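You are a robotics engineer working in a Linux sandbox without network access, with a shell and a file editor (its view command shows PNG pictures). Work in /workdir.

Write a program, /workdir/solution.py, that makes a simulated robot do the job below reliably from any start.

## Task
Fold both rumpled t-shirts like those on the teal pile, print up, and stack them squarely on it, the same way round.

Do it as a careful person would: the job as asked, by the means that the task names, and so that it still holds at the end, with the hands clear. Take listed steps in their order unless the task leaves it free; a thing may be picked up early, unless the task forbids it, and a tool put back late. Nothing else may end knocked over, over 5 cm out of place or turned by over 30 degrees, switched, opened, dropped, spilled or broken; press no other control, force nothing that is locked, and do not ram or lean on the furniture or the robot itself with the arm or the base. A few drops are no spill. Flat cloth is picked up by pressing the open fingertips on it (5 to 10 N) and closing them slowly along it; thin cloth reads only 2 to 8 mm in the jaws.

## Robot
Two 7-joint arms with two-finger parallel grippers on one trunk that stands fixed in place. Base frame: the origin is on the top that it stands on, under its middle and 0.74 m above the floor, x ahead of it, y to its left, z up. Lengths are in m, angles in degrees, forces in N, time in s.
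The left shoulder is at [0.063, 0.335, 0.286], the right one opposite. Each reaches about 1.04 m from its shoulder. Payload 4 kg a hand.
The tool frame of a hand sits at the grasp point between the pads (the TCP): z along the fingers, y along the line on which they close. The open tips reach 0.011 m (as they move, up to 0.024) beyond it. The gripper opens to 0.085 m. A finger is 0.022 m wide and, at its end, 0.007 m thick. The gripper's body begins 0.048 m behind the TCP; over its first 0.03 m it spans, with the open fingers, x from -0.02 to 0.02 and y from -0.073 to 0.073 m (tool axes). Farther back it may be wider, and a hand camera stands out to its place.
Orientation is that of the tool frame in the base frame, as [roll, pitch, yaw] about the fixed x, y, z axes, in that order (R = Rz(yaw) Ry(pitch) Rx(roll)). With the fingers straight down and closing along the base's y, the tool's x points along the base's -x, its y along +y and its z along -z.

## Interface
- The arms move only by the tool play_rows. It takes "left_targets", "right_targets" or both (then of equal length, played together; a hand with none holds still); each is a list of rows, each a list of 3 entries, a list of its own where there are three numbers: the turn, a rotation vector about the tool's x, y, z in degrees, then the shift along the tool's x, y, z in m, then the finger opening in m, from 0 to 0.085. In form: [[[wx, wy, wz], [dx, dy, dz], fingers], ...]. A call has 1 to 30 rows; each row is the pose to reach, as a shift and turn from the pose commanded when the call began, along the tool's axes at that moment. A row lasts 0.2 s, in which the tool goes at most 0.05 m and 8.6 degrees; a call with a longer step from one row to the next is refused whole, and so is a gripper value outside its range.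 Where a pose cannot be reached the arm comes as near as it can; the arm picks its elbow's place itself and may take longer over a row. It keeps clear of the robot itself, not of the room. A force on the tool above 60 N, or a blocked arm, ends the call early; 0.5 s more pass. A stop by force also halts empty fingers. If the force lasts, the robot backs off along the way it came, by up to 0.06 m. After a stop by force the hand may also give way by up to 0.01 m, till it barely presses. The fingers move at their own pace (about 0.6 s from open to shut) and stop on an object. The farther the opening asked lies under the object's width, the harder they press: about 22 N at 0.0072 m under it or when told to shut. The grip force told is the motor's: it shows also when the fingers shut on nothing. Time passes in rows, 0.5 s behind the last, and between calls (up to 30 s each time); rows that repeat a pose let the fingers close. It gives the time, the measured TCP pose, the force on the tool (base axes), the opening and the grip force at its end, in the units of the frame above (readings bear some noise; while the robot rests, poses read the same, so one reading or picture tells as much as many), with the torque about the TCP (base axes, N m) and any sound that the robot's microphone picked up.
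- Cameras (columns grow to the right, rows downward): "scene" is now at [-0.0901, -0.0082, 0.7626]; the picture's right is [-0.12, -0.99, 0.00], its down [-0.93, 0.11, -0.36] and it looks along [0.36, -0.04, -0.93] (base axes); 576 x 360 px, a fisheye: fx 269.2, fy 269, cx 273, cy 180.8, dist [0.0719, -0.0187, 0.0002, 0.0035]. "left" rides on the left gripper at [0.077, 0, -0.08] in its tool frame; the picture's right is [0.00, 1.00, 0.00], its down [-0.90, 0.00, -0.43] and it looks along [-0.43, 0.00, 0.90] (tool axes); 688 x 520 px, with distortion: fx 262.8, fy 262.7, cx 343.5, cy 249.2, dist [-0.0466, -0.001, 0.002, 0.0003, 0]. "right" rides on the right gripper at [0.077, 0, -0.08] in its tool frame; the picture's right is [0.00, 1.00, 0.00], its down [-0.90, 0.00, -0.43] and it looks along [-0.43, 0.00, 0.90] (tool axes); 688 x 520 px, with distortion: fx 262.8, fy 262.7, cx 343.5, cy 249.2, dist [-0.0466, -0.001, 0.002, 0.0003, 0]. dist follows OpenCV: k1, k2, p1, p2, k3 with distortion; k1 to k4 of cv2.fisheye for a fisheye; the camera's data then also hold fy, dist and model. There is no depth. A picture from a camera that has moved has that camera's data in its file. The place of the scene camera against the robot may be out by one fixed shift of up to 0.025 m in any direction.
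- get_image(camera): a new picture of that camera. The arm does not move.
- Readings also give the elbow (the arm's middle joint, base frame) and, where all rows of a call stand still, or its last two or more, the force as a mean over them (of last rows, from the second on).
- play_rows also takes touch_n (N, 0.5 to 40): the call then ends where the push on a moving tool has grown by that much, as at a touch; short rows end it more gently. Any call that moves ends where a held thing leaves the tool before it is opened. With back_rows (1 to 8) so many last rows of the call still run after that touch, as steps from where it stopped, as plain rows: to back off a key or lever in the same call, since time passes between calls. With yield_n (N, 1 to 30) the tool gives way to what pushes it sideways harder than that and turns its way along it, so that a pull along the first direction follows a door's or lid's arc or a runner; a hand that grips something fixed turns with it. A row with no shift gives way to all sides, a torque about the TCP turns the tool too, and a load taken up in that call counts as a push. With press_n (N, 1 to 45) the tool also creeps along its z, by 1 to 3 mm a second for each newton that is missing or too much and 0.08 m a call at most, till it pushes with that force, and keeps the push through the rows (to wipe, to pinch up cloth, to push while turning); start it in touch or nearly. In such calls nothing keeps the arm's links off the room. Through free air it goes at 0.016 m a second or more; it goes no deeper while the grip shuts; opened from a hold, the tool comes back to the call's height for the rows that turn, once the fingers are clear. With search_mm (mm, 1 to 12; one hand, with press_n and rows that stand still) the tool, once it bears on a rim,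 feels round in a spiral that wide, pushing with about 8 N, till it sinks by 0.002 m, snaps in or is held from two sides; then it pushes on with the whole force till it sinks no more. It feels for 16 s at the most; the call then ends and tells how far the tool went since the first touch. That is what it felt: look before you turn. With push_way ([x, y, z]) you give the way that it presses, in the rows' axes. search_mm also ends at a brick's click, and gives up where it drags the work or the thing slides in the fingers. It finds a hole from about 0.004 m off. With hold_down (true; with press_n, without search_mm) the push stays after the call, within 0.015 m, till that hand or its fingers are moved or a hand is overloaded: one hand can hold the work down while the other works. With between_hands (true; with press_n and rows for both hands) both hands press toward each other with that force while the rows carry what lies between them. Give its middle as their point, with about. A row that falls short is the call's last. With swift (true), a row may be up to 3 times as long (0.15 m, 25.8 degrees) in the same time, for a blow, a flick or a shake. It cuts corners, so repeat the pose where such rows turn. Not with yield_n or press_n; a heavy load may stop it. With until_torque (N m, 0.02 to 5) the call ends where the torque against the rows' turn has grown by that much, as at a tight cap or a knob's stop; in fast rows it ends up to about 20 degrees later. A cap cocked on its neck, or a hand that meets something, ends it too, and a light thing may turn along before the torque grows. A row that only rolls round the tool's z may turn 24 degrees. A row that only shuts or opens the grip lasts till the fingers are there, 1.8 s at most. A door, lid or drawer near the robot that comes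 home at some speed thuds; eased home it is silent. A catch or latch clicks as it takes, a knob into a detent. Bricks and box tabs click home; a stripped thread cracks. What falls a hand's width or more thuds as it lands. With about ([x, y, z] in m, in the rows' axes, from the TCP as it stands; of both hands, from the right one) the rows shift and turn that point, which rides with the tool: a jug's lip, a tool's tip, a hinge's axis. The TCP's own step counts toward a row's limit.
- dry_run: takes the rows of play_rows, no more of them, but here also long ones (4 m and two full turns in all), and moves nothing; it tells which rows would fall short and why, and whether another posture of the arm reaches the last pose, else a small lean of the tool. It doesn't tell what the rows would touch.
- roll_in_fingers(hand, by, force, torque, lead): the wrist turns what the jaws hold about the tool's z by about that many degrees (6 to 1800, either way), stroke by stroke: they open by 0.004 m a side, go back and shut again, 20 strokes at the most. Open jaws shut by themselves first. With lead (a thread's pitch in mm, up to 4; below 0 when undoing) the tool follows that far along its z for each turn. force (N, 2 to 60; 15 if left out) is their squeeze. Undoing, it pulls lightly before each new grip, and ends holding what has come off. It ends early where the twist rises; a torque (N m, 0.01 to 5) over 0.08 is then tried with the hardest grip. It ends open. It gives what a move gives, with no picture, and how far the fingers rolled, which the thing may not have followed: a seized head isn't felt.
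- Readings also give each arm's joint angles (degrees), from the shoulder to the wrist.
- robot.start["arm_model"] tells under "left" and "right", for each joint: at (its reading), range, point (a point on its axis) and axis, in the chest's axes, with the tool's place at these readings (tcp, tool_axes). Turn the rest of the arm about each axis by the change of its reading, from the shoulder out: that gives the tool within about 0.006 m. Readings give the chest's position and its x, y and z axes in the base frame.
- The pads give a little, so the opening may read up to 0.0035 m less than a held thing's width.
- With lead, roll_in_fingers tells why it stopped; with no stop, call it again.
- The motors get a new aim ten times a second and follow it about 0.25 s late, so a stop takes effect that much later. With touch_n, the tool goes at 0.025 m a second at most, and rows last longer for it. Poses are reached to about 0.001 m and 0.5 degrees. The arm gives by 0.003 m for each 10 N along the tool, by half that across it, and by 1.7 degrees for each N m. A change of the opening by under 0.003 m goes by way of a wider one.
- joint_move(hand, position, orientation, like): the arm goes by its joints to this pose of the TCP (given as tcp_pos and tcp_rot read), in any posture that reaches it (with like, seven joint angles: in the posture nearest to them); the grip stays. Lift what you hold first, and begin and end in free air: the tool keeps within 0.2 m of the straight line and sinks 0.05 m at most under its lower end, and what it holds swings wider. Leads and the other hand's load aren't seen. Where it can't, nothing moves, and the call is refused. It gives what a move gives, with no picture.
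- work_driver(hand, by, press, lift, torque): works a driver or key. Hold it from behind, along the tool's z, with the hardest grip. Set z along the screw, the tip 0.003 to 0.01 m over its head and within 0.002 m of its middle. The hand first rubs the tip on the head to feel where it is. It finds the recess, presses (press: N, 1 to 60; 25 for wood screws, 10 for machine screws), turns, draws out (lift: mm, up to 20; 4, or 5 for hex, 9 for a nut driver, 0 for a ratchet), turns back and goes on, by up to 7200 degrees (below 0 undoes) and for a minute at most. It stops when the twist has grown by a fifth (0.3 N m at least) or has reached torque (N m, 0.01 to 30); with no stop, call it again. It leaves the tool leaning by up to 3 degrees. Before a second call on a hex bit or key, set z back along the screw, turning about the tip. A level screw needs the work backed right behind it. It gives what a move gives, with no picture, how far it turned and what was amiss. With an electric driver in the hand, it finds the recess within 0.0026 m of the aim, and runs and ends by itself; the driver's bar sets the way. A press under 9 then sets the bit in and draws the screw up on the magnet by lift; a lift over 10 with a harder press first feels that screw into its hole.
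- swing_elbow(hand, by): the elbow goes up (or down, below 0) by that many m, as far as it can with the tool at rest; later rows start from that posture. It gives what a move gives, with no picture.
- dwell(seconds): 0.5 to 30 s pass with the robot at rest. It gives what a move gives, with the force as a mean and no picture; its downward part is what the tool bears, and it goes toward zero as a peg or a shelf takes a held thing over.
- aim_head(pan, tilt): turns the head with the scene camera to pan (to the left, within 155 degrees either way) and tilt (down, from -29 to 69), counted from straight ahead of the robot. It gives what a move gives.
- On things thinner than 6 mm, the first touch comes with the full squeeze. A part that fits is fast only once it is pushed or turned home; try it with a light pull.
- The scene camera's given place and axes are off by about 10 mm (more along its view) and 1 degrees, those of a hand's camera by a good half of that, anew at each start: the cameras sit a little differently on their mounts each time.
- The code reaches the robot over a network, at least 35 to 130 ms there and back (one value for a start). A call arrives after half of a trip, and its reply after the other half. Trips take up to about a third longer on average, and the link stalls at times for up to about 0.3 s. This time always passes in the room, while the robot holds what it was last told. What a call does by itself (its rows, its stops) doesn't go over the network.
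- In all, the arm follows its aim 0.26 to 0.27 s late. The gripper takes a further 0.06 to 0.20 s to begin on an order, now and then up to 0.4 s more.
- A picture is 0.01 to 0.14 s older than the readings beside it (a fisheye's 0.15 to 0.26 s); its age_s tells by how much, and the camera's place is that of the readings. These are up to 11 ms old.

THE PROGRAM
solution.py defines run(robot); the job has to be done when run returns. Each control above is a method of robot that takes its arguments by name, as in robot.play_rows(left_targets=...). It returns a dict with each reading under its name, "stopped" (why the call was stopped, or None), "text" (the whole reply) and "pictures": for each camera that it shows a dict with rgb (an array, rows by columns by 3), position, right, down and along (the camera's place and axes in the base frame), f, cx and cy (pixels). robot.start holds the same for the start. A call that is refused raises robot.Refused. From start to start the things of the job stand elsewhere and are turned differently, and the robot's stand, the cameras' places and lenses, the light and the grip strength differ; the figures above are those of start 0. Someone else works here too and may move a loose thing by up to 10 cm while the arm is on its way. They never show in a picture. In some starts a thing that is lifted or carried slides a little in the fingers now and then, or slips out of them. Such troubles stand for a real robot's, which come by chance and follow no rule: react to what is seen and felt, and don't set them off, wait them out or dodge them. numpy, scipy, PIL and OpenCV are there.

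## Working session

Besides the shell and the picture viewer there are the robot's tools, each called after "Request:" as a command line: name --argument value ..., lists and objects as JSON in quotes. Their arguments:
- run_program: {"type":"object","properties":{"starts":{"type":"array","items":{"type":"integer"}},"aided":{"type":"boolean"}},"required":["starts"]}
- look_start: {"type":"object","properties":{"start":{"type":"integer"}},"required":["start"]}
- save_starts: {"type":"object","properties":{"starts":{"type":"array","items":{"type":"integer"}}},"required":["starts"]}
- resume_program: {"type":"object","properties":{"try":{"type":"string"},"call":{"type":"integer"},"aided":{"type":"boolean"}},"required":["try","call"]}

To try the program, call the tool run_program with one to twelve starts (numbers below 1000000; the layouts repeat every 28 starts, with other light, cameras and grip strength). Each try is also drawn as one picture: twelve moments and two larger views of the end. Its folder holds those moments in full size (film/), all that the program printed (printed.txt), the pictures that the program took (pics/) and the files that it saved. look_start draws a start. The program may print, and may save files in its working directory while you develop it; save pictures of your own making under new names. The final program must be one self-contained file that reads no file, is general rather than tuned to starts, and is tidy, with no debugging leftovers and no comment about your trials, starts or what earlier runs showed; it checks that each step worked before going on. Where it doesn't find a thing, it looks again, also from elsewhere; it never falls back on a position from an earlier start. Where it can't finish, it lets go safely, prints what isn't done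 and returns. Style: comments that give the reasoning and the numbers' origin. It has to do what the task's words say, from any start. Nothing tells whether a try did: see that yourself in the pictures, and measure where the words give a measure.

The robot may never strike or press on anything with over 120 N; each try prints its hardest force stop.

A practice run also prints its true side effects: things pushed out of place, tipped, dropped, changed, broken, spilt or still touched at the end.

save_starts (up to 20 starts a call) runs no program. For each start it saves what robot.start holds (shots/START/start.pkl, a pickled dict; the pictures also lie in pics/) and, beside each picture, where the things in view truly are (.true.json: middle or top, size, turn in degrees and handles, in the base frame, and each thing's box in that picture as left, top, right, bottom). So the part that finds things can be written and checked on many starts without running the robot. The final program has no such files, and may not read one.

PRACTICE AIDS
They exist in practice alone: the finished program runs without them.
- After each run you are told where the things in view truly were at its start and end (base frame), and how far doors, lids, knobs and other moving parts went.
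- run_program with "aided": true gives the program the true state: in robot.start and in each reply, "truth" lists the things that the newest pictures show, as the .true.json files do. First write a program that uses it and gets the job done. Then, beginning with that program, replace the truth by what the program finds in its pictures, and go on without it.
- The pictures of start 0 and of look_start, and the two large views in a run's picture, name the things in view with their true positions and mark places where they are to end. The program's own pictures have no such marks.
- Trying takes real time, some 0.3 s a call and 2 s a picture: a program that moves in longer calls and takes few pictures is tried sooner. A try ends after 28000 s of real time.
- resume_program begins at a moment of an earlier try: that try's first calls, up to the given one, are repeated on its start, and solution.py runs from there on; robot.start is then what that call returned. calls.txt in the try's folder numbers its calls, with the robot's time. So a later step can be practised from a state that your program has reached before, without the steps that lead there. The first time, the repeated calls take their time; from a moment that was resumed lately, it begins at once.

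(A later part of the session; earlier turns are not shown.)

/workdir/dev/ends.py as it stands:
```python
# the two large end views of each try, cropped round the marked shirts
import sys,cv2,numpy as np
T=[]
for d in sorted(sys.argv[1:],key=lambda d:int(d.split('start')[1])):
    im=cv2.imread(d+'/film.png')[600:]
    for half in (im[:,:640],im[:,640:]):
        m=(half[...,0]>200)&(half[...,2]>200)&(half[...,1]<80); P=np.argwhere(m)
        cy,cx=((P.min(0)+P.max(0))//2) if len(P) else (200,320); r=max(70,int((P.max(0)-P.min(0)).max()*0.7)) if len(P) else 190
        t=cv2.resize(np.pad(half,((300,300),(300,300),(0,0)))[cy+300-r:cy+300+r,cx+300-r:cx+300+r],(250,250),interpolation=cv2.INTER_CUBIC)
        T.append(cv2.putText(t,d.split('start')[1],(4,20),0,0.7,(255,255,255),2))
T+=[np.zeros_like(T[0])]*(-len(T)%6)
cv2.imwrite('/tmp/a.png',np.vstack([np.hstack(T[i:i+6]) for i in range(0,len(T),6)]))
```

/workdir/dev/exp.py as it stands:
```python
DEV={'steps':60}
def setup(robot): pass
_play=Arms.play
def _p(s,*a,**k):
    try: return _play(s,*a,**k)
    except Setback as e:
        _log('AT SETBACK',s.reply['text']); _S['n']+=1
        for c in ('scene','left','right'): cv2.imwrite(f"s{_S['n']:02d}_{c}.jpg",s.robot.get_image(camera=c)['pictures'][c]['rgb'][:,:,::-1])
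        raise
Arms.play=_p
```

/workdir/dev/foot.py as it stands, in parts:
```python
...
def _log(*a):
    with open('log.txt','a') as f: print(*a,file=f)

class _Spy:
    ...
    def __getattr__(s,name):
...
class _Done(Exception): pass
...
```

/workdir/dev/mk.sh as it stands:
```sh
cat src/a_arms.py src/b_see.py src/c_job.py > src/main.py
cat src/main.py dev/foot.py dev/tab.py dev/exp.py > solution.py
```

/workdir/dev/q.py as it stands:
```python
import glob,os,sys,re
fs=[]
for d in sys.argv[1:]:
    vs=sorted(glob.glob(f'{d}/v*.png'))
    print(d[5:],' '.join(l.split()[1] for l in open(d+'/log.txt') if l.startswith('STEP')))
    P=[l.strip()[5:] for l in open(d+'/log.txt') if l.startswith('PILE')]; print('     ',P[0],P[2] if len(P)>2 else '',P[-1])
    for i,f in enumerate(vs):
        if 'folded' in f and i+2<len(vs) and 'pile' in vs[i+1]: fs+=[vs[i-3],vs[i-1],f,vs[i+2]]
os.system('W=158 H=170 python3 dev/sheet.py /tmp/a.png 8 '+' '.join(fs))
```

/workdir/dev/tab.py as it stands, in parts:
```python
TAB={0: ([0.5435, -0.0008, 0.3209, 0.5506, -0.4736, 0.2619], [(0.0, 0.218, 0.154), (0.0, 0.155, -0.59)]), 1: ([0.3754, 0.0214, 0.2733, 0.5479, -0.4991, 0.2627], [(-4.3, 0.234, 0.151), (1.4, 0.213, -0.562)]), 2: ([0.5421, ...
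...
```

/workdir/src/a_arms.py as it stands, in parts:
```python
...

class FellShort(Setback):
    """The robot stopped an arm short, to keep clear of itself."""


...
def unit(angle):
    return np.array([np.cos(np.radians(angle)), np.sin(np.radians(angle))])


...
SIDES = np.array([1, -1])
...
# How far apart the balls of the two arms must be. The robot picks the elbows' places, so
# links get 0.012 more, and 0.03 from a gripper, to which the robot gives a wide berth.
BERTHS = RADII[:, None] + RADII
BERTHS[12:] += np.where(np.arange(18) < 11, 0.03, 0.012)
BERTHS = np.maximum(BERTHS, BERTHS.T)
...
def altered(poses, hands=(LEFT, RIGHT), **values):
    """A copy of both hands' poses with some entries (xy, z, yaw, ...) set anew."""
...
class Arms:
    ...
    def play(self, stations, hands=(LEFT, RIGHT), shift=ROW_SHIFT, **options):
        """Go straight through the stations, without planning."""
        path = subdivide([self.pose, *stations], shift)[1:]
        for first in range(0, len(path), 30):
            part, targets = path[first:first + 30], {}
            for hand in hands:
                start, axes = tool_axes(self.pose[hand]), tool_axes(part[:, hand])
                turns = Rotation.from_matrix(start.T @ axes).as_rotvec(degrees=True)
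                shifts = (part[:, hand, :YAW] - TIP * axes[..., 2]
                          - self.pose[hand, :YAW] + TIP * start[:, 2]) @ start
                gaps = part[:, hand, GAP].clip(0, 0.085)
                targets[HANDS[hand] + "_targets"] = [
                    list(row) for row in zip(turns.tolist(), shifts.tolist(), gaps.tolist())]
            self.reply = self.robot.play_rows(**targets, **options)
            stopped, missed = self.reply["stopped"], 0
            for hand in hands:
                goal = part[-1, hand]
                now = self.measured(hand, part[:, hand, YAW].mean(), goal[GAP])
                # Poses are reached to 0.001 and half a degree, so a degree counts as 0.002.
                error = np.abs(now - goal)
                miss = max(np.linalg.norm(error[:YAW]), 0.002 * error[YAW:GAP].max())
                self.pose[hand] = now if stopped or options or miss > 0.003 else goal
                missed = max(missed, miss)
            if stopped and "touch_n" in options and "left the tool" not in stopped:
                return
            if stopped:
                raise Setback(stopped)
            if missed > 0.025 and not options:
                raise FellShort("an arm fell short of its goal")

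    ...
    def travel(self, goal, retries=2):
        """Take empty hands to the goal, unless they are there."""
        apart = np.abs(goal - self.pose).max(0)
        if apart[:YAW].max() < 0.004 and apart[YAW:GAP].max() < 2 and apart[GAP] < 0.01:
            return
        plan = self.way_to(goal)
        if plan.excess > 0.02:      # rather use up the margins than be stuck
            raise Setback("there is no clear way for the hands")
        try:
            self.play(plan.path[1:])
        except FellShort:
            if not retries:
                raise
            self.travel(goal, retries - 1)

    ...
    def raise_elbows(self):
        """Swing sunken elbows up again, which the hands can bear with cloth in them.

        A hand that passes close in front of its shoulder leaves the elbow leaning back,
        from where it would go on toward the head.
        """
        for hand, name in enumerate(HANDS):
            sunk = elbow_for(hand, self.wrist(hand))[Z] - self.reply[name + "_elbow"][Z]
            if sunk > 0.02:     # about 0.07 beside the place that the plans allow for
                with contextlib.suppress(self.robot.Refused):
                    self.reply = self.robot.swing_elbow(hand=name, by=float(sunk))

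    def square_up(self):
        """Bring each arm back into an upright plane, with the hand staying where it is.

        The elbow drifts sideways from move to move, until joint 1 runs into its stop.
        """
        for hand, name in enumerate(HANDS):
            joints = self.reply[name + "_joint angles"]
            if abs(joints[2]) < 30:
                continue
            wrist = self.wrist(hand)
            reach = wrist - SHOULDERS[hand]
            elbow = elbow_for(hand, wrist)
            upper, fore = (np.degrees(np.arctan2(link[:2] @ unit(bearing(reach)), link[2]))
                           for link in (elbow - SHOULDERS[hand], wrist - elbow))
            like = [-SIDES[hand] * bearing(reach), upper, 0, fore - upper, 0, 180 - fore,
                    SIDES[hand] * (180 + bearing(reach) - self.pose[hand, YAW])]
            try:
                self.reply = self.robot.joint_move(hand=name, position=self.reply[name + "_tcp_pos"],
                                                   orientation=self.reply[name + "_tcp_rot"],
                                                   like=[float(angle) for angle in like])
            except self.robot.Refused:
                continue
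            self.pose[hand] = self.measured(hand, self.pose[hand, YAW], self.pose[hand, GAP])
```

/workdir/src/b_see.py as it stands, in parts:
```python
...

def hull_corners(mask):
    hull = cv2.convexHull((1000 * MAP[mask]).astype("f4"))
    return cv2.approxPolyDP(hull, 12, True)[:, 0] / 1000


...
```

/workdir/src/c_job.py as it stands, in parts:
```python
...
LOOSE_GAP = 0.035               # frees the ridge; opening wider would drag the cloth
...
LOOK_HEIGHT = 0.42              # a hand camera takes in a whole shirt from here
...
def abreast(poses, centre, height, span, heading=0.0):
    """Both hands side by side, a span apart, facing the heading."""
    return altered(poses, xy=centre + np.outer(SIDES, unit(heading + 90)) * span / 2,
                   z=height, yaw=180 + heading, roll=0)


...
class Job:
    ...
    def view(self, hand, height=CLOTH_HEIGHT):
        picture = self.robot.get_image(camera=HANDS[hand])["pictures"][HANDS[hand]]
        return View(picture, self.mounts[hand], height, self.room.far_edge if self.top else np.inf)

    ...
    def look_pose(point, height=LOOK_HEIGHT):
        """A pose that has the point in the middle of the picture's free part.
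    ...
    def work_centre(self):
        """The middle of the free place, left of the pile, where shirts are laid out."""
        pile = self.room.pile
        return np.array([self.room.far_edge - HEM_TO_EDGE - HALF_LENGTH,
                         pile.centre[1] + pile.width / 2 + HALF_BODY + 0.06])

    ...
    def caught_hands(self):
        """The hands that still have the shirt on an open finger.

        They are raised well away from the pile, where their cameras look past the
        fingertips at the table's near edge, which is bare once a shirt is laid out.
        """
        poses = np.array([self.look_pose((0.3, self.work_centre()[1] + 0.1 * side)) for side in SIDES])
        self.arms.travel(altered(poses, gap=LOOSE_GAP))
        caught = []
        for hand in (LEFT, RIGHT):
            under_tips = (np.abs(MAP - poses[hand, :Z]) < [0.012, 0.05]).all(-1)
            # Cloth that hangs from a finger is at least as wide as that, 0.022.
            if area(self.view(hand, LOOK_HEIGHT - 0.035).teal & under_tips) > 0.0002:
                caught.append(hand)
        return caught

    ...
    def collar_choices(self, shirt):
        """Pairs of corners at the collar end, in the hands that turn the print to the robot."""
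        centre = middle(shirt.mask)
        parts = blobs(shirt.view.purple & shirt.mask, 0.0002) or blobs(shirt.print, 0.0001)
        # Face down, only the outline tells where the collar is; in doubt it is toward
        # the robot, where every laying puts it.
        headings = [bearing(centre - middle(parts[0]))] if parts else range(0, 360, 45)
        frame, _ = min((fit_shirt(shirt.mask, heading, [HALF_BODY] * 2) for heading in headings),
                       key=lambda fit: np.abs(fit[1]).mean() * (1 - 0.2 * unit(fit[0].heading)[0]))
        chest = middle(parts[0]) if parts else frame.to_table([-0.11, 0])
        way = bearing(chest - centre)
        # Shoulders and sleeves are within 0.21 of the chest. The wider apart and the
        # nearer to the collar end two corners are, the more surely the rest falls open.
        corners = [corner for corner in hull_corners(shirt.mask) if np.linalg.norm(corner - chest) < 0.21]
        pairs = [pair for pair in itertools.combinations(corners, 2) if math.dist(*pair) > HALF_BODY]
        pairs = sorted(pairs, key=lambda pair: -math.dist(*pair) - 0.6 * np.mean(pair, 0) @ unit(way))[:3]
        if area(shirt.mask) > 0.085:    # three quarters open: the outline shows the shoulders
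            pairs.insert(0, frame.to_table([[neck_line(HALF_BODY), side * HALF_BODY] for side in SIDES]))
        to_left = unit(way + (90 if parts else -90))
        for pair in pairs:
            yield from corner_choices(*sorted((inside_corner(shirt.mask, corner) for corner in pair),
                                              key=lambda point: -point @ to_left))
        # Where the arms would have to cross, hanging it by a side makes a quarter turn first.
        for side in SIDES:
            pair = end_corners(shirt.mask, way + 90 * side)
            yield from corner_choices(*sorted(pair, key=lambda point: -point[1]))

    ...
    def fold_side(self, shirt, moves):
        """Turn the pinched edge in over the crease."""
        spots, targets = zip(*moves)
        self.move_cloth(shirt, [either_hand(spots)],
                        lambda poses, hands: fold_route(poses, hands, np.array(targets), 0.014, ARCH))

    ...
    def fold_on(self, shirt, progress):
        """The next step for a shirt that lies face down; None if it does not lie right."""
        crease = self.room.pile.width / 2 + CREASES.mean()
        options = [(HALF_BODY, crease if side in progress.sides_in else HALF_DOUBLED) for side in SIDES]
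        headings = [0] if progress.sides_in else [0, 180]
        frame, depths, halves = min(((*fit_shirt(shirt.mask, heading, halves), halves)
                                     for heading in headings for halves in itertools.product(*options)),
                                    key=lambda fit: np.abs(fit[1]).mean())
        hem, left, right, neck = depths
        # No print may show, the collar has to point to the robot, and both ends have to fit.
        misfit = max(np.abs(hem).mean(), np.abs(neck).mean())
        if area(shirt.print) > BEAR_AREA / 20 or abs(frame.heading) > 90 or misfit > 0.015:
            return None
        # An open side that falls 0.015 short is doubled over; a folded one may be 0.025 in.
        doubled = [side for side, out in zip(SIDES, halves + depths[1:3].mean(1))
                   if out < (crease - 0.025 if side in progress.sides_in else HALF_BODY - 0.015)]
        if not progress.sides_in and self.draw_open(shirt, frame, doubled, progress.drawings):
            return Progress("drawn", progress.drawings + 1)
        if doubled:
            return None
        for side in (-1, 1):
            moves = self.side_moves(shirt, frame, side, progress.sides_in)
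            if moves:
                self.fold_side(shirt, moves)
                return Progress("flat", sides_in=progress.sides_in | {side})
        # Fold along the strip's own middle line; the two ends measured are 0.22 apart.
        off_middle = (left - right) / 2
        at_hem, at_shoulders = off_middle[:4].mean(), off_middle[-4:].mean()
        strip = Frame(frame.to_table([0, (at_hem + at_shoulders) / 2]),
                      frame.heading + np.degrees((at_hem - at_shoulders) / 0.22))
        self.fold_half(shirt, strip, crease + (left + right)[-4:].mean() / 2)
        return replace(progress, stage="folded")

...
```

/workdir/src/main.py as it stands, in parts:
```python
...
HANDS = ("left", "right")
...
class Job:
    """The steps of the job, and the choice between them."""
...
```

View /tmp/a.png

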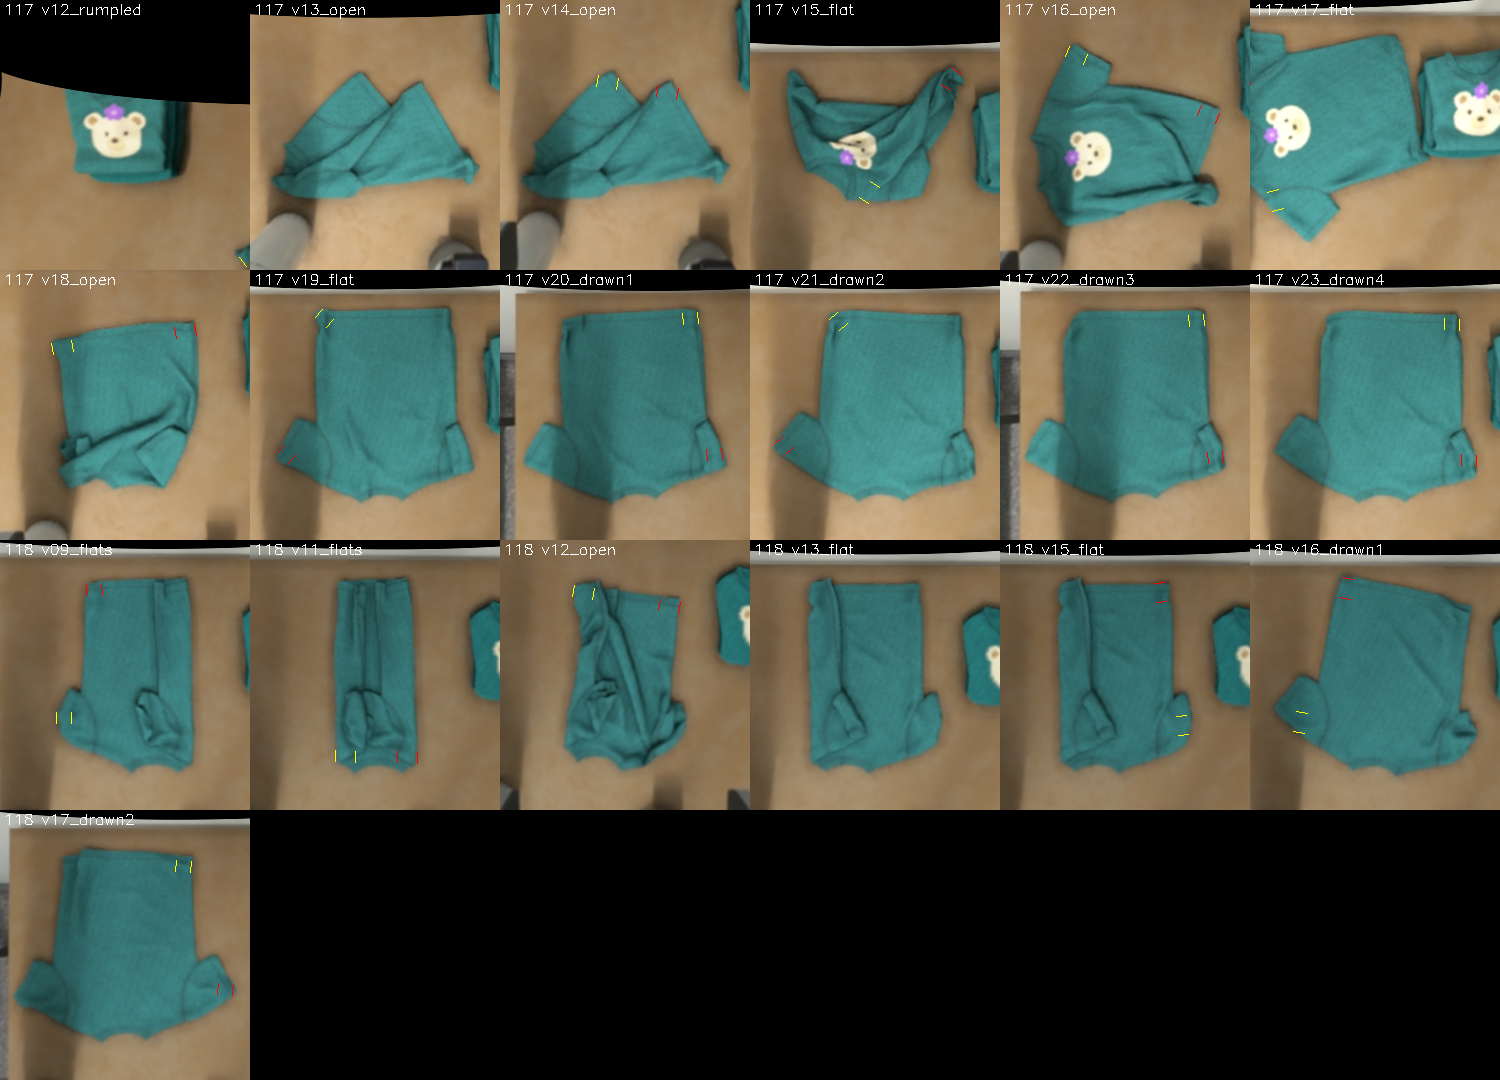

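```bash
cd /workdir; cp -r src /tmp/src_033; (timeout 280 python3 dev/mock.py "[0,5,9,12]" v > /tmp/m0.txt; HUNG=1 timeout 200 python3 dev/mock.py "[0,5,9]" v >> /tmp/m0.txt); python3 - <<'E'
def sub(p,*pairs):
    s=open(p).read()
    for a,b in pairs:
        assert s.count(a)==1,a
        s=s.replace(a,b)
    open(p,'w').write(s)
sub('src/a_arms.py',
('''class FellShort(Setback):
    """The robot stopped an arm short, to keep clear of itself."""
''','''class CutShort(Setback):
    """A move ended early without a knock: to keep the arms apart, or as cloth left a hand."""
'''),
('''links get 0.012 more, and 0.03 from a gripper''','''links get 0.022 more, and 0.04 from a gripper'''),
('''< 11, 0.03, 0.012)''','''< 11, 0.04, 0.022)'''),
('''            if stopped and "touch_n" in options and "left the tool" not in stopped:
                return
''','''            if stopped and "left the tool" in stopped:
                raise CutShort("the cloth slipped out of a hand")
            if stopped and "touch_n" in options:
                return
'''),
('raise FellShort(','raise CutShort('),
('except FellShort:','except CutShort:'),
('''swing_elbow(hand=name, by=float(sunk))''','''swing_elbow(hand=name, by=0.1)     # all the way'''),
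('''        The elbow drifts sideways from move to move, until joint 1 runs into its stop.
''','''        The elbow drifts sideways from move to move, until joint 1 runs into its stop.
        Joint 3 tells how far: at 10 it is 0.025 nearer to the other arm than planned.
'''),
('if abs(joints[2]) < 30:','if -25 < joints[2] < 10:'))
sub('src/b_see.py',
('''def hull_corners(mask):''','''def doubt(fit):
    """Ranks a shirt's fits; a collar toward the robot, where every laying puts it, is favoured."""
    frame, depths = fit[:2]
    return np.abs(depths).mean() * (1 - 0.2 * unit(frame.heading)[0])


def hull_corners(mask):'''))
sub('src/c_job.py',
('''        # Face down, only the outline tells where the collar is; in doubt it is toward
        # the robot, where every laying puts it.
''','''        # Face down, only the outline tells where the collar is.
'''),
(''' for heading in headings),
                       key=lambda fit: np.abs(fit[1]).mean() * (1 - 0.2 * unit(fit[0].heading)[0]))''',''' for heading in headings), key=doubt)'''),
('''key=lambda fit: np.abs(fit[1]).mean())''','''key=doubt)'''),
('''                self.fold_side(shirt, moves)
''','''                try:
                    self.fold_side(shirt, moves)
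                except CutShort:
                    if self.holding:        # the flap may be over already; the next picture tells
                        progress.sides_in |= {side}
                    raise
'''),
('''        They are raised well away from the pile, where their cameras look past the
        fingertips at the table's near edge, which is bare once a shirt is laid out.
        """
        poses = np.array([self.look_pose((0.3, self.work_centre()[1] + 0.1 * side)) for side in SIDES])
        self.arms.travel(altered(poses, gap=LOOSE_GAP))
''','''        They are raised well away from the pile and lean so that their cameras look past
        the fingertips to behind the head pole, where no cloth lies.
        """
        poses = abreast(self.arms.pose, np.array([0.25, self.work_centre()[1]]), 0.38, 0.2)
        self.arms.travel(altered(poses, lean=-20, gap=LOOSE_GAP))
'''),
('self.view(hand, LOOK_HEIGHT - 0.035)','self.view(hand, poses[hand, Z] - 0.035)'))
E
sh dev/mk.sh; cp /tmp/final_029.py solution.py; (timeout 280 python3 dev/mock.py "[0,5,9,12]" v > /tmp/m1.txt;  HUNG=1 timeout 200 python3 dev/mock.py "[0,5,9]" v >> /tmp/m1.txt); diff /tmp/m0.txt /tmp/m1.txt | cut -c1-330; python3 dev/t_pull.py
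```

```text
17c17
< 0 t=325 survey 22s e=[-0.2  0.1] top=0.039 edge=0.628 0.186x0.173 h=2.0 open:17s/0.2 flat:17s/0.2 air1:10s/0.4 air-1:9s/0.4 side:11s/0.4 side:11s/0.3 folded:12s/0.3 stacked:14s/0.5 open:23s/0.4 flat:17s/0.2 air1:10s/0.4 air-1:9s/0.3 side:11s/0.4 side:11s/0.3 folded:11s/0.3 stacked:14s/0.4
---
> 0 t=326 survey 22s e=[-0.2  0.1] top=0.039 edge=0.628 0.186x0.173 h=2.0 open:17s/0.2 flat:17s/0.2 air1:10s/0.4 air-1:9s/0.4 side:11s/0.4 side:11s/0.3 folded:12s/0.3 stacked:14s/0.4 open:23s/0.3 flat:17s/0.2 air1:10s/0.3 air-1:9s/0.3 side:11s/0.3 side:11s/0.3 folded:11s/0.3 stacked:14s/0.4
23c23
<     [[0.304, 0.31, 178.754, 0.0, 0.0], [0.564, 0.257, 178.754, 15.0, 0.0]]
---
>     [[0.304, 0.31, 178.754, -5.0, 0.0], [0.564, 0.257, 178.754, 20.0, 0.0]]
26c26
<     [[0.204, -0.374, 79.466, 10.0, 0.0], [0.286, -0.606, 199.466, 0.0, 0.0]]
---
>     [[0.204, -0.374, 79.466, 25.0, 0.0], [0.286, -0.606, 199.466, 0.0, 0.0]]
30,31c30,31
<     [[0.301, -0.072, 179.088, 0.0, 0.0], [0.557, 0.026, 179.088, 10.0, 0.0]]
<     [[0.304, 0.31, 178.862, 0.0, 0.0], [0.564, 0.256, 178.862, 15.0, 0.0]]
---
>     [[0.301, -0.072, 179.088, 5.0, 0.0], [0.557, 0.026, 179.088, 10.0, 0.0]]
>     [[0.304, 0.31, 178.862, -5.0, 0.0], [0.564, 0.256, 178.862, 20.0, 0.0]]
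34c34
< 5 t=321 survey 21s e=[-1.   0.8] top=0.040 edge=0.628 0.188x0.174 h=1.2 open:17s/0.3 flat:17s/0.2 air1:10s/0.4 air-1:9s/0.3 side:10s/0.4 side:11s/0.3 folded:12s/0.3 stacked:14s/0.5 open:23s/0.6 flat:17s/0.2 air1:10s/0.4 air-1:9s/0.3 side:11s/0.4 side:11s/0.3 folded:12s/0.3 stacked:14s/0.4
---
> 5 t=322 survey 21s e=[-1.   0.8] top=0.040 edge=0.628 0.188x0.174 h=1.2 open:17s/0.2 flat:17s/0.2 air1:10s/0.3 air-1:9s/0.3 side:10s/0.3 side:11s/0.3 folded:12s/0.3 stacked:14s/0.4 open:24s/0.5 flat:17s/0.2 air1:10s/0.3 air-1:9s/0.3 side:10s/0.3 side:11s/0.3 folded:12s/0.3 stacked:14s/0.4
37c37
<     [[0.254, 0.242, 179.307, 0.0, 0.0], [0.51, 0.208, 179.307, 15.0, 0.0]]
---
>     [[0.254, 0.242, 134.307, -5.0, 0.0], [0.51, 0.208, 134.307, 5.0, 0.0]]
40c40
<     [[0.254, 0.258, 179.496, 0.0, 0.0], [0.513, 0.204, 179.496, 15.0, 0.0]]
---
>     [[0.254, 0.258, 179.496, -10.0, 0.0], [0.513, 0.204, 359.496, 0.0, 0.0]]
45c45
<     [[0.254, 0.242, 179.266, -5.0, 0.0], [0.508, 0.208, 179.266, 10.0, 0.0]]
---
>     [[0.254, 0.242, 134.266, -5.0, 0.0], [0.508, 0.208, 134.266, 5.0, 0.0]]
48c48
<     [[0.254, 0.258, 179.414, 0.0, 0.0], [0.513, 0.203, 179.414, 15.0, 0.0]]
---
>     [[0.254, 0.258, 179.414, -10.0, 0.0], [0.513, 0.203, 359.414, 0.0, 0.0]]
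51c51
< 9 t=327 survey 21s e=[-0.4 -1.7] top=0.033 edge=0.578 0.190x0.176 h=1.9 open:17s/0.2 flat:17s/0.2 air1:10s/0.3 air-1:9s/0.3 side:11s/0.4 side:11s/0.3 folded:12s/0.3 stacked:14s/0.4 open:23s/0.4 flat:17s/0.2 air1:10s/0.3 air-1:9s/0.3 side:11s/0.3 side:11s/0.3 folded:11s/0.3 stacked:14s/0.4
---
> 9 t=332 survey 21s e=[-0.4 -1.7] top=0.033 edge=0.578 0.190x0.176 h=1.9 open:17s/0.2 flat:17s/0.2 air1:10s/0.6 air-1:9s/0.4 side:11s/0.4 side:14s/0.3 folded:12s/0.3 stacked:14s/0.4 open:24s/0.4 flat:17s/0.2 air1:10s/0.6 air-1:9s/0.3 side:11s/0.4 side:14s/0.3 folded:11s/0.3 stacked:14s/0.4
60c60
<     [[0.286, -0.396, 115.301, 10.0, 0.0], [0.39, -0.616, 205.301, 0.0, 0.0]]
---
>     [[0.286, -0.396, 115.301, 10.0, 0.0], [0.39, -0.616, 205.301, 5.0, 0.0]]
68c68
< 12 t=325 survey 22s e=[-0.2 -0.6] top=0.038 edge=0.628 0.187x0.174 h=1.6 open:16s/0.2 flat:17s/0.2 air1:10s/0.4 air-1:9s/0.3 side:11s/0.4 side:11s/0.3 folded:12s/0.3 stacked:14s/0.4 open:22s/0.5 flat:17s/0.2 air1:10s/0.3 air-1:9s/0.3 side:11s/0.3 side:11s/0.3 folded:11s/0.3 stacked:14s/0.4
---
> 12 t=325 survey 22s e=[-0.2 -0.6] top=0.038 edge=0.628 0.187x0.174 h=1.6 open:16s/0.3 flat:17s/0.2 air1:10s/0.4 air-1:9s/0.4 side:11s/0.4 side:11s/0.3 folded:12s/0.3 stacked:14s/0.5 open:22s/0.6 flat:17s/0.2 air1:10s/0.3 air-1:9s/0.3 side:11s/0.3 side:11s/0.3 folded:11s/0.3 stacked:14s/0.4
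85c85
< 0 t=353 survey 22s e=[-0.2  0.1] top=0.039 edge=0.628 0.186x0.173 h=2.0 open:17s/0.2 flat:17s/0.2 air1:16s/0.5 air-1:17s/0.6 side:11s/0.4 side:11s/0.3 folded:12s/0.3 stacked:14s/0.5 open:23s/0.4 flat:17s/0.2 air1:16s/0.5 air-1:17s/0.6 side:11s/0.4 side:11s/0.3 folded:11s/0.3 stacked:14s/0.4
---
> 0 t=358 survey 22s e=[-0.2  0.1] top=0.039 edge=0.628 0.186x0.173 h=2.0 open:17s/0.2 flat:17s/0.2 air1:17s/0.5 air-1:17s/0.6 side:11s/0.4 side:11s/0.3 folded:12s/0.3 stacked:14s/0.5 open:23s/0.4 flat:17s/0.2 air1:17s/0.5 air-1:17s/0.6 side:11s/0.4 side:11s/0.3 folded:11s/0.3 stacked:14s/0.4
91c91
<     [[0.304, 0.31, 178.754, 0.0, 0.0], [0.564, 0.257, 178.754, 15.0, 0.0]]
---
>     [[0.304, 0.31, 178.754, -5.0, 0.0], [0.564, 0.257, 178.754, 20.0, 0.0]]
94c94
<     [[0.204, -0.374, 79.466, 10.0, 0.0], [0.286, -0.606, 199.466, 0.0, 0.0]]
---
>     [[0.204, -0.374, 79.466, 25.0, 0.0], [0.286, -0.606, 199.466, 0.0, 0.0]]
98,99c98,99
<     [[0.301, -0.072, 179.088, 0.0, 0.0], [0.557, 0.026, 179.088, 10.0, 0.0]]
<     [[0.304, 0.31, 178.862, 0.0, 0.0], [0.564, 0.256, 178.862, 15.0, 0.0]]
---
>     [[0.301, -0.072, 179.088, 5.0, 0.0], [0.557, 0.026, 179.088, 10.0, 0.0]]
>     [[0.304, 0.31, 178.862, -5.0, 0.0], [0.564, 0.256, 178.862, 20.0, 0.0]]
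102c102
< 5 t=353 survey 21s e=[-1.   0.8] top=0.040 edge=0.628 0.188x0.174 h=1.2 open:17s/0.3 flat:17s/0.2 air1:17s/0.5 air-1:16s/0.5 side:10s/0.3 side:11s/0.3 folded:12s/0.3 stacked:14s/0.5 open:23s/0.6 flat:17s/0.2 air1:17s/0.5 air-1:16s/0.5 side:11s/0.4 side:11s/0.3 folded:12s/0.3 stacked:14s/0.4
---
> 5 t=358 survey 21s e=[-1.   0.8] top=0.040 edge=0.628 0.188x0.174 h=1.2 open:17s/0.3 flat:17s/0.2 air1:17s/0.5 air-1:16s/0.5 side:10s/0.4 side:11s/0.3 folded:12s/0.3 stacked:14s/0.5 open:24s/0.6 flat:17s/0.2 air1:17s/0.5 air-1:16s/0.5 side:10s/0.3 side:11s/0.3 folded:12s/0.3 stacked:14s/0.4
105c105
<     [[0.222, 0.242, 269.307, 10.0, 0.0], [0.51, 0.208, 269.307, 0.0, 0.0]]
---
>     [[0.222, 0.242, 269.307, 10.0, 0.0], [0.51, 0.208, 269.307, -5.0, 0.0]]
108c108
<     [[0.254, 0.258, 179.496, 0.0, 0.0], [0.513, 0.204, 179.496, 15.0, 0.0]]
---
>     [[0.254, 0.258, 179.496, -10.0, 0.0], [0.513, 0.204, 359.496, 0.0, 0.0]]
113c113
<     [[0.222, 0.242, 269.266, 10.0, 0.0], [0.508, 0.208, 269.266, 0.0, 0.0]]
---
>     [[0.222, 0.242, 269.266, 10.0, 0.0], [0.508, 0.208, 269.266, -5.0, 0.0]]
116c116
<     [[0.254, 0.258, 179.414, 0.0, 0.0], [0.513, 0.203, 179.414, 15.0, 0.0]]
---
>     [[0.254, 0.258, 179.414, -10.0, 0.0], [0.513, 0.203, 359.414, 0.0, 0.0]]
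119c119
< 9 t=357 survey 21s e=[-0.4 -1.7] top=0.033 edge=0.578 0.190x0.176 h=1.9 open:17s/0.3 flat:17s/0.2 air1:17s/0.5 air-1:16s/0.5 side:11s/0.4 side:11s/0.3 folded:12s/0.3 stacked:14s/0.4 open:23s/0.4 flat:17s/0.2 air1:17s/0.5 air-1:16s/0.4 side:11s/0.3 side:11s/0.3 folded:11s/0.3 stacked:14s/0.4
---
> 9 t=370 survey 21s e=[-0.4 -1.7] top=0.033 edge=0.578 0.190x0.176 h=1.9 open:17s/0.2 flat:17s/0.2 air1:17s/0.5 air-1:16s/0.5 side:11s/0.3 side:14s/0.3 folded:12s/0.3 stacked:14s/0.4 open:24s/0.4 flat:17s/0.2 air1:17s/0.5 air-1:16s/0.4 side:11s/0.3 side:14s/0.3 folded:11s/0.3 stacked:14s/0.4
0 A at start -> []
0 0 ok 11.2
0 1 ok 12.0
5 A at start -> []
5 0 ok 11.2
5 1 ok 12.6
9 A at start -> []
9 0 ok 11.0
9 1 ok 11.8
```

```bash
cd /workdir; sed -i 's/links get 0.022 more, and 0.04 from/links get 0.012 more, and 0.03 from/; s/< 11, 0.04, 0.022)/< 11, 0.03, 0.012)/' src/a_arms.py; sed -n '/^DEV=/,$p' runs/028_start72/solution.py | cut -c1-220; cat >> dev/exp.py <<'E'
def setup(robot):
    v=np.array(robot.start['left_tcp_pos']+robot.start['right_tcp_pos'])
    for i,hand,stage in ((3,0,'rumpled'),(8,1,'drawn2')):
        if np.abs(v-TAB[i][0]).max()<0.0008:
            DEV['shirts']=1; K={'on':False,'done':False,'hand':hand,'stage':stage}
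            lg=Job.let_go
            def let_go(s):
                if s.stage==K['stage'] and not K['done']: K['on']=K['done']=True; _log('PRINT stand-in on')
                return lg(s)
            Job.let_go=let_go
            pr=robot.play_rows
            def play_rows(s,**k):
                n=HANDS[K['hand']]+'_targets'
                if K['on'] and n in k: k[n]=[[r[0],r[1],0.0] for r in k[n]]
                if k.get('hold_down'): K['on']=False
                return _Spy.__getattr__(s,'play_rows')(**k)
            _Spy.play_rows=play_rows
            ch=Job.caught_hands
            def caught_hands(s):
                r=ch(s)
                if K['on']:
                    _log('PRINT caught',r)
                    if not r: raise _Done()
                return r
            Job.caught_hands=caught_hands
E
sh dev/mk.sh; diff /tmp/src_033/main.py src/main.py; python3 -m pyflakes src/main.py 2>&1 | head; awk 'length>110' src/main.py
```

```text
29,30c29,30
< class FellShort(Setback):
<     """The robot stopped an arm short, to keep clear of itself."""
---
> class CutShort(Setback):
>     """A move ended early without a knock: to keep the arms apart, or as cloth left a hand."""
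263c263,265
<             if stopped and "touch_n" in options and "left the tool" not in stopped:
---
>             if stopped and "left the tool" in stopped:
>                 raise CutShort("the cloth slipped out of a hand")
>             if stopped and "touch_n" in options:
268c270
<                 raise FellShort("an arm fell short of its goal")
---
>                 raise CutShort("an arm fell short of its goal")
307c309
<         except FellShort:
---
>         except CutShort:
325c327
<                     self.reply = self.robot.swing_elbow(hand=name, by=float(sunk))
---
>                     self.reply = self.robot.swing_elbow(hand=name, by=0.1)     # all the way
330a333
>         Joint 3 tells how far: at 10 it is 0.025 nearer to the other arm than planned.
334c337
<             if abs(joints[2]) < 30:
---
>             if -25 < joints[2] < 10:
543a547,552
> def doubt(fit):
>     """Ranks a shirt's fits; a collar toward the robot, where every laying puts it, is favoured."""
>     frame, depths = fit[:2]
>     return np.abs(depths).mean() * (1 - 0.2 * unit(frame.heading)[0])
> 
> 
957,958c966,967
<         They are raised well away from the pile, where their cameras look past the
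<         fingertips at the table's near edge, which is bare once a shirt is laid out.
---
>         They are raised well away from the pile and lean so that their cameras look past
>         the fingertips to behind the head pole, where no cloth lies.
960,961c969,970
<         poses = np.array([self.look_pose((0.3, self.work_centre()[1] + 0.1 * side)) for side in SIDES])
<         self.arms.travel(altered(poses, gap=LOOSE_GAP))
---
>         poses = abreast(self.arms.pose, np.array([0.25, self.work_centre()[1]]), 0.38, 0.2)
>         self.arms.travel(altered(poses, lean=-20, gap=LOOSE_GAP))
966c975
<             if area(self.view(hand, LOOK_HEIGHT - 0.035).teal & under_tips) > 0.0002:
---
>             if area(self.view(hand, poses[hand, Z] - 0.035).teal & under_tips) > 0.0002:
1052,1053c1061
<         # Face down, only the outline tells where the collar is; in doubt it is toward
<         # the robot, where every laying puts it.
---
>         # Face down, only the outline tells where the collar is.
1055,1056c1063
<         frame, _ = min((fit_shirt(shirt.mask, heading, [HALF_BODY] * 2) for heading in headings),
<                        key=lambda fit: np.abs(fit[1]).mean() * (1 - 0.2 * unit(fit[0].heading)[0]))
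---
>         frame, _ = min((fit_shirt(shirt.mask, heading, [HALF_BODY] * 2) for heading in headings), key=doubt)
1283c1290
<                                     key=lambda fit: np.abs(fit[1]).mean())
---
>                                     key=doubt)
1299c1306,1311
<                 self.fold_side(shirt, moves)
---
>                 try:
>                     self.fold_side(shirt, moves)
>                 except CutShort:
>                     if self.holding:        # the flap may be over already; the next picture tells
>                         progress.sides_in |= {side}
>                     raise
python3.13: No module named pyflakes
```

Request:
run_program --starts '[3,8,112,113,123,125,134,145,146,147,149,152]'

```text
start 3: the program ran to its end; ended at 271 s after 152 calls; force stops 0; side effects: none; picture: runs/034_start3/film.png
truly, at the start (base frame, m): teal t-shirt middle [0.197, 0.192, 0.009]; teal t-shirt middle [0.186, -0.525, 0.009]; folded teal t-shirt middle [0.443, -0.196, 0.03], turned -89.0 degrees; folded teal t-shirt middle [0.45, -0.202, 0.01], turned -91.0 degrees
truly, at the end (base frame, m): teal t-shirt middle [0.445, -0.202, 0.054]; teal t-shirt middle [0.186, -0.525, 0.009]; folded teal t-shirt middle [0.447, -0.196, 0.03], turned -89.0 degrees; folded teal t-shirt middle [0.454, -0.202, 0.01], turned -91.0 degrees
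Setback: the shirt stayed on a finger.

start 8: the program ran to its end; ended at 355 s after 190 calls; force stops 0; side effects: none; picture: runs/034_start8/film.png
truly, at the start (base frame, m): teal t-shirt middle [0.248, 0.141, 0.009]; teal t-shirt middle [0.207, -0.59, 0.009]; folded teal t-shirt middle [0.443, -0.196, 0.03], turned -89.0 degrees; folded teal t-shirt middle [0.45, -0.202, 0.01], turned -91.0 degrees
truly, at the end (base frame, m): teal t-shirt middle [0.44, -0.198, 0.055]; teal t-shirt middle [0.207, -0.59, 0.009]; folded teal t-shirt middle [0.443, -0.196, 0.03], turned -89.0 degrees; folded teal t-shirt middle [0.45, -0.202, 0.01], turned -91.0 degrees
Setback: the shirt stayed on a finger.
Setback: the cloth slipped out of a hand.

start 112: the program ran to its end; ended at 756 s after 380 calls; force stops 0; side effects: none; picture: runs/034_start112/film.png
truly, at the start (base frame, m): teal t-shirt middle [0.218, 0.154, 0.009]; teal t-shirt middle [0.155, -0.59, 0.009]; folded teal t-shirt middle [0.443, -0.196, 0.03], turned -89.0 degrees; folded teal t-shirt middle [0.45, -0.202, 0.01], turned -91.0 degrees
truly, at the end (base frame, m): teal t-shirt middle [0.438, -0.193, 0.052]; teal t-shirt middle [0.443, -0.195, 0.075]; folded teal t-shirt middle [0.443, -0.196, 0.03], turned -89.0 degrees; folded teal t-shirt middle [0.45, -0.202, 0.01], turned -91.0 degrees
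Setback: an arm fell short of its goal.

start 113: the program ran to its end; ended at 403 s after 219 calls; force stops 0; side effects: none; picture: runs/034_start113/film.png
truly, at the start (base frame, m): teal t-shirt middle [0.234, 0.151, 0.009]; teal t-shirt middle [0.213, -0.562, 0.009]; folded teal t-shirt middle [0.443, -0.196, 0.03], turned -89.0 degrees; folded teal t-shirt middle [0.45, -0.202, 0.01], turned -91.0 degrees
truly, at the end (base frame, m): teal t-shirt middle [0.441, -0.197, 0.051]; teal t-shirt middle [0.443, -0.196, 0.075]; folded teal t-shirt middle [0.443, -0.196, 0.03], turned -89.0 degrees; folded teal t-shirt middle [0.45, -0.202, 0.01], turned -91.0 degrees

start 123: the program ran to its end; ended at 455 s after 241 calls; force stops 0; side effects: none; picture: runs/034_start123/film.png
truly, at the start (base frame, m): teal t-shirt middle [0.244, 0.131, 0.009]; teal t-shirt middle [0.188, -0.581, 0.009]; folded teal t-shirt middle [0.443, -0.196, 0.03], turned -89.0 degrees; folded teal t-shirt middle [0.45, -0.202, 0.01], turned -91.0 degrees
truly, at the end (base frame, m): teal t-shirt middle [0.438, -0.198, 0.051]; teal t-shirt middle [0.445, -0.199, 0.075]; folded teal t-shirt middle [0.445, -0.196, 0.03], turned -89.0 degrees; folded teal t-shirt middle [0.452, -0.202, 0.01], turned -91.0 degrees

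start 125: the program ran to its end; ended at 430 s after 241 calls; force stops 0; side effects: none; picture: runs/034_start125/film.png
truly, at the start (base frame, m): teal t-shirt middle [0.227, 0.201, 0.009]; teal t-shirt middle [0.201, -0.51, 0.009]; folded teal t-shirt middle [0.443, -0.196, 0.03], turned -89.0 degrees; folded teal t-shirt middle [0.45, -0.202, 0.01], turned -91.0 degrees
truly, at the end (base frame, m): teal t-shirt middle [0.443, -0.201, 0.053]; teal t-shirt middle [0.443, -0.192, 0.076]; folded teal t-shirt middle [0.443, -0.196, 0.03], turned -89.0 degrees; folded teal t-shirt middle [0.45, -0.202, 0.01], turned -91.0 degrees

start 134: the program ran to its end; ended at 493 s after 270 calls; force stops 0; side effects: none; picture: runs/034_start134/film.png
truly, at the start (base frame, m): teal t-shirt middle [0.228, 0.166, 0.009]; teal t-shirt middle [0.241, -0.592, 0.009]; folded teal t-shirt middle [0.443, -0.196, 0.03], turned -89.0 degrees; folded teal t-shirt middle [0.45, -0.202, 0.01], turned -91.0 degrees
truly, at the end (base frame, m): teal t-shirt middle [0.441, -0.196, 0.052]; teal t-shirt middle [0.444, -0.193, 0.076]; folded teal t-shirt middle [0.443, -0.196, 0.03], turned -89.0 degrees; folded teal t-shirt middle [0.45, -0.202, 0.01], turned -91.0 degrees

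start 145: the program ran to its end; ended at 444 s after 238 calls; force stops 0; side effects: none; picture: runs/034_start145/film.png
truly, at the start (base frame, m): teal t-shirt middle [0.172, 0.197, 0.009]; teal t-shirt middle [0.147, -0.52, 0.009]; folded teal t-shirt middle [0.443, -0.146, 0.03], turned -89.0 degrees; folded teal t-shirt middle [0.45, -0.152, 0.01], turned -91.0 degrees
truly, at the end (base frame, m): teal t-shirt middle [0.441, -0.151, 0.052]; teal t-shirt middle [0.438, -0.148, 0.076]; folded teal t-shirt middle [0.443, -0.146, 0.03], turned -89.0 degrees; folded teal t-shirt middle [0.45, -0.152, 0.01], turned -91.0 degrees

start 146: the program ran to its end; ended at 436 s after 238 calls; force stops 0; side effects: none; picture: runs/034_start146/film.png
truly, at the start (base frame, m): teal t-shirt middle [0.245, 0.189, 0.009]; teal t-shirt middle [0.243, -0.555, 0.009]; folded teal t-shirt middle [0.443, -0.196, 0.03], turned -89.0 degrees; folded teal t-shirt middle [0.45, -0.202, 0.01], turned -91.0 degrees
truly, at the end (base frame, m): teal t-shirt middle [0.438, -0.198, 0.052]; teal t-shirt middle [0.436, -0.195, 0.076]; folded teal t-shirt middle [0.443, -0.196, 0.03], turned -89.0 degrees; folded teal t-shirt middle [0.45, -0.202, 0.01], turned -91.0 degrees

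start 147: the program ran to its end; ended at 523 s after 279 calls; force stops 0; side effects: none; picture: runs/034_start147/film.png
truly, at the start (base frame, m): teal t-shirt middle [0.232, 0.163, 0.009]; teal t-shirt middle [0.197, -0.535, 0.009]; folded teal t-shirt middle [0.443, -0.146, 0.03], turned -89.0 degrees; folded teal t-shirt middle [0.45, -0.152, 0.01], turned -91.0 degrees
truly, at the end (base frame, m): teal t-shirt middle [0.44, -0.146, 0.052]; teal t-shirt middle [0.44, -0.146, 0.074]; folded teal t-shirt middle [0.443, -0.146, 0.03], turned -89.0 degrees; folded teal t-shirt middle [0.45, -0.152, 0.01], turned -91.0 degrees

start 149: the program ran to its end; ended at 521 s after 266 calls; force stops 0; side effects: none; picture: runs/034_start149/film.png
truly, at the start (base frame, m): teal t-shirt middle [0.143, 0.201, 0.009]; teal t-shirt middle [0.124, -0.584, 0.009]; folded teal t-shirt middle [0.393, -0.196, 0.03], turned -89.0 degrees; folded teal t-shirt middle [0.4, -0.202, 0.01], turned -91.0 degrees
truly, at the end (base frame, m): teal t-shirt middle [0.393, -0.2, 0.053]; teal t-shirt middle [0.398, -0.199, 0.076]; folded teal t-shirt middle [0.393, -0.196, 0.03], turned -89.0 degrees; folded teal t-shirt middle [0.4, -0.202, 0.01], turned -91.0 degrees

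start 152: the program ran to its end; ended at 411 s after 222 calls; force stops 0; side effects: none; picture: runs/034_start152/film.png
truly, at the start (base frame, m): teal t-shirt middle [0.26, 0.193, 0.009]; teal t-shirt middle [0.241, -0.545, 0.009]; folded teal t-shirt middle [0.443, -0.196, 0.03], turned -89.0 degrees; folded teal t-shirt middle [0.45, -0.202, 0.01], turned -91.0 degrees
truly, at the end (base frame, m): teal t-shirt middle [0.44, -0.196, 0.052]; teal t-shirt middle [0.442, -0.197, 0.075]; folded teal t-shirt middle [0.443, -0.196, 0.03], turned -89.0 degrees; folded teal t-shirt middle [0.45, -0.202, 0.01], turned -91.0 degrees
```

```bash
cd /workdir; cp /tmp/final_029.py solution.py; python3 dev/q.py runs/034_start* | cut -c1-260; grep -c "would meet" runs/034_start*/log.txt | tr '\n' ' '; echo; grep -h "by=" runs/034_start*/log.txt | sed 's/.*|r0//'; grep -c "like=" runs/034_start*/log.txt | tr '\n' ' '; python3 dev/ends.py runs/034_start1*
```

```text
034_start112 rumpled open flat drawn1 drawn2 drawn3 drawn4 drawn4 drawn5 flat5 drawn6 flat6 open flat drawn1 drawn2 drawn3 drawn4 flats flatss foldedss rumpled open flat drawn1 drawn2 flats flatss foldedss
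      [0.442, -0.197, 0.564, 0.181, 0.164] [0.449, -0.193, 3.376, 0.181, 0.163] [0.449, -0.196, 2.962, 0.173, 0.17]
034_start113 rumpled open flat drawn1 drawn2 flats flatss foldedss rumpled open flat drawn1 drawn2 flats flatss foldedss
      [0.443, -0.198, 0.001, 0.184, 0.167] [0.45, -0.195, 3.709, 0.183, 0.173] [0.449, -0.194, -0.51, 0.176, 0.169]
034_start123 rumpled open flat drawn1 drawn2 drawn3 drawn4 flats flatss foldedss rumpled open flat drawn1 drawn2 flats flatss foldedss
      [0.441, -0.199, 0.54, 0.186, 0.168] [0.446, -0.198, -0.557, 0.179, 0.178] [0.447, -0.198, 0.263, 0.175, 0.173]
034_start125 rumpled open flat drawn1 drawn2 drawn3 drawn4 flats flatss foldedss rumpled open flat drawn1 drawn2 flats flatss foldedss
      [0.442, -0.199, 0.971, 0.187, 0.17] [0.446, -0.201, 1.09, 0.181, 0.178] [0.449, -0.197, 6.185, 0.177, 0.174]
034_start134 rumpled open flat drawn1 drawn2 drawn3 drawn4 flats flatss foldedss rumpled open flat drawn1 drawn2 drawn3 drawn4 flats flatss foldedss
      [0.441, -0.198, 0.901, 0.186, 0.168] [0.445, -0.197, 4.046, 0.18, 0.176] [0.447, -0.196, 3.957, 0.174, 0.173]
034_start145 rumpled open flat drawn1 drawn2 drawn3 drawn4 flats flatss foldedss rumpled open flat drawn1 drawn2 flats flatss foldedss
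      [0.441, -0.149, 0.71, 0.187, 0.17] [0.446, -0.153, -1.116, 0.184, 0.173] [0.446, -0.149, -0.685, 0.18, 0.167]
034_start146 rumpled open flat drawn1 drawn2 drawn3 drawn4 flats flatss foldedss rumpled open flat drawn1 drawn2 flats flatss foldedss
      [0.441, -0.197, 0.376, 0.185, 0.167] [0.443, -0.197, 1.383, 0.18, 0.161] [0.443, -0.195, 2.622, 0.189, 0.162]
034_start147 rumpled open flat drawn1 drawn2 drawn3 drawn4 drawn5 flats flatss foldedss rumpled open flat drawn1 drawn2 drawn3 drawn4 flats flatss foldedss
      [0.442, -0.145, 0.17, 0.185, 0.167] [0.448, -0.146, 1.208, 0.184, 0.174] [0.444, -0.147, 1.602, 0.185, 0.184]
034_start149 rumpled open flat drawn1 drawn2 flats flatss foldedss foldedss rumpled open flat drawn1 drawn2 drawn3 drawn4 flats flatss foldedss
      [0.391, -0.2, 0.22, 0.19, 0.171] [0.396, -0.202, 1.779, 0.185, 0.175] [0.403, -0.199, -1.666, 0.187, 0.183]
034_start152 rumpled open flat drawn1 drawn2 flats flatss foldedss rumpled open flat drawn1 drawn2 flats flatss foldedss
      [0.441, -0.198, -0.276, 0.185, 0.168] [0.446, -0.193, -2.803, 0.181, 0.176] [0.448, -0.197, -3.224, 0.181, 0.168]
034_start3 rumpled rumpled open flat drawn1 drawn2 flats flatss foldedss foldedss
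      [0.44, -0.199, -0.317, 0.191, 0.172] [0.445, -0.201, -1.978, 0.183, 0.185] [0.445, -0.201, -1.978, 0.183, 0.185]
034_start8 rumpled open flat drawn1 drawn2 rumpled rumpled open flat drawn1 drawn2 flats flatss foldedss
      [0.441, -0.196, 0.173, 0.183, 0.165] [0.444, -0.195, -0.577, 0.173, 0.167] [0.444, -0.195, -0.577, 0.173, 0.167]
runs/034_start112/log.txt:0 runs/034_start113/log.txt:0 runs/034_start123/log.txt:0 runs/034_start125/log.txt:0 runs/034_start134/log.txt:0 runs/034_start145/log.txt:0 runs/034_start146/log.txt:0 runs/034_start147/log.txt:0 runs/034_start149/log.txt:0 runs/034_start152/log.txt:0 runs/034_start3/log.txt:0 runs/034_start8/log.txt:0 
 [0.537 -0.016 0.474] F[0.9 0.2 -0.6] w=3.3 g=7 j[-134 -33 -148 34 -12 102 -25]
 [0.539 -0.014 0.474] F[-0.1 1.7 0.0] w=3.8 g=23 j[28 34 -33 33 31 105 -43]
 [0.536 -0.014 0.471] F[-0.6 -0.4 -0.8] w=4.1 g=6 j[-142 -31 -174 35 6 101 -32]
 [0.536 -0.017 0.477] F[0.1 0.9 -0.2] w=3.2 g=40 j[27 34 -36 33 34 106 -44]
 [0.537 0.034 0.474] F[0.9 0.0 0.4] w=3.9 g=20 j[-130 -34 -155 32 -3 99 -32]
 [0.538 -0.013 0.472] F[1.2 1.3 0.6] w=3.8 g=43 j[-134 -33 -149 34 -11 103 -26]
 [0.536 0.035 0.472] F[0.4 -2.9 0.0] w=3.1 g=38 j[-130 -35 -155 32 -4 99 -32]
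 [0.491 -0.016 0.473] F[0.1 0.4 0.1] w=4.1 g=9 j[-138 -29 -168 38 -1 105 -32]
 [0.539 -0.017 0.473] F[0.7 0.0 -0.6] w=3.7 g=34 j[-133 -34 -144 34 -14 103 -24]
runs/034_start112/log.txt:16 runs/034_start113/log.txt:12 runs/034_start123/log.txt:13 runs/034_start125/log.txt:11 runs/034_start134/log.txt:16 runs/034_start145/log.txt:9 runs/034_start146/log.txt:9 runs/034_start147/log.txt:15 runs/034_start149/log.txt:23 runs/034_start152/log.txt:13 runs/034_start3/log.txt:6 runs/034_start8/log.txt:7 
```

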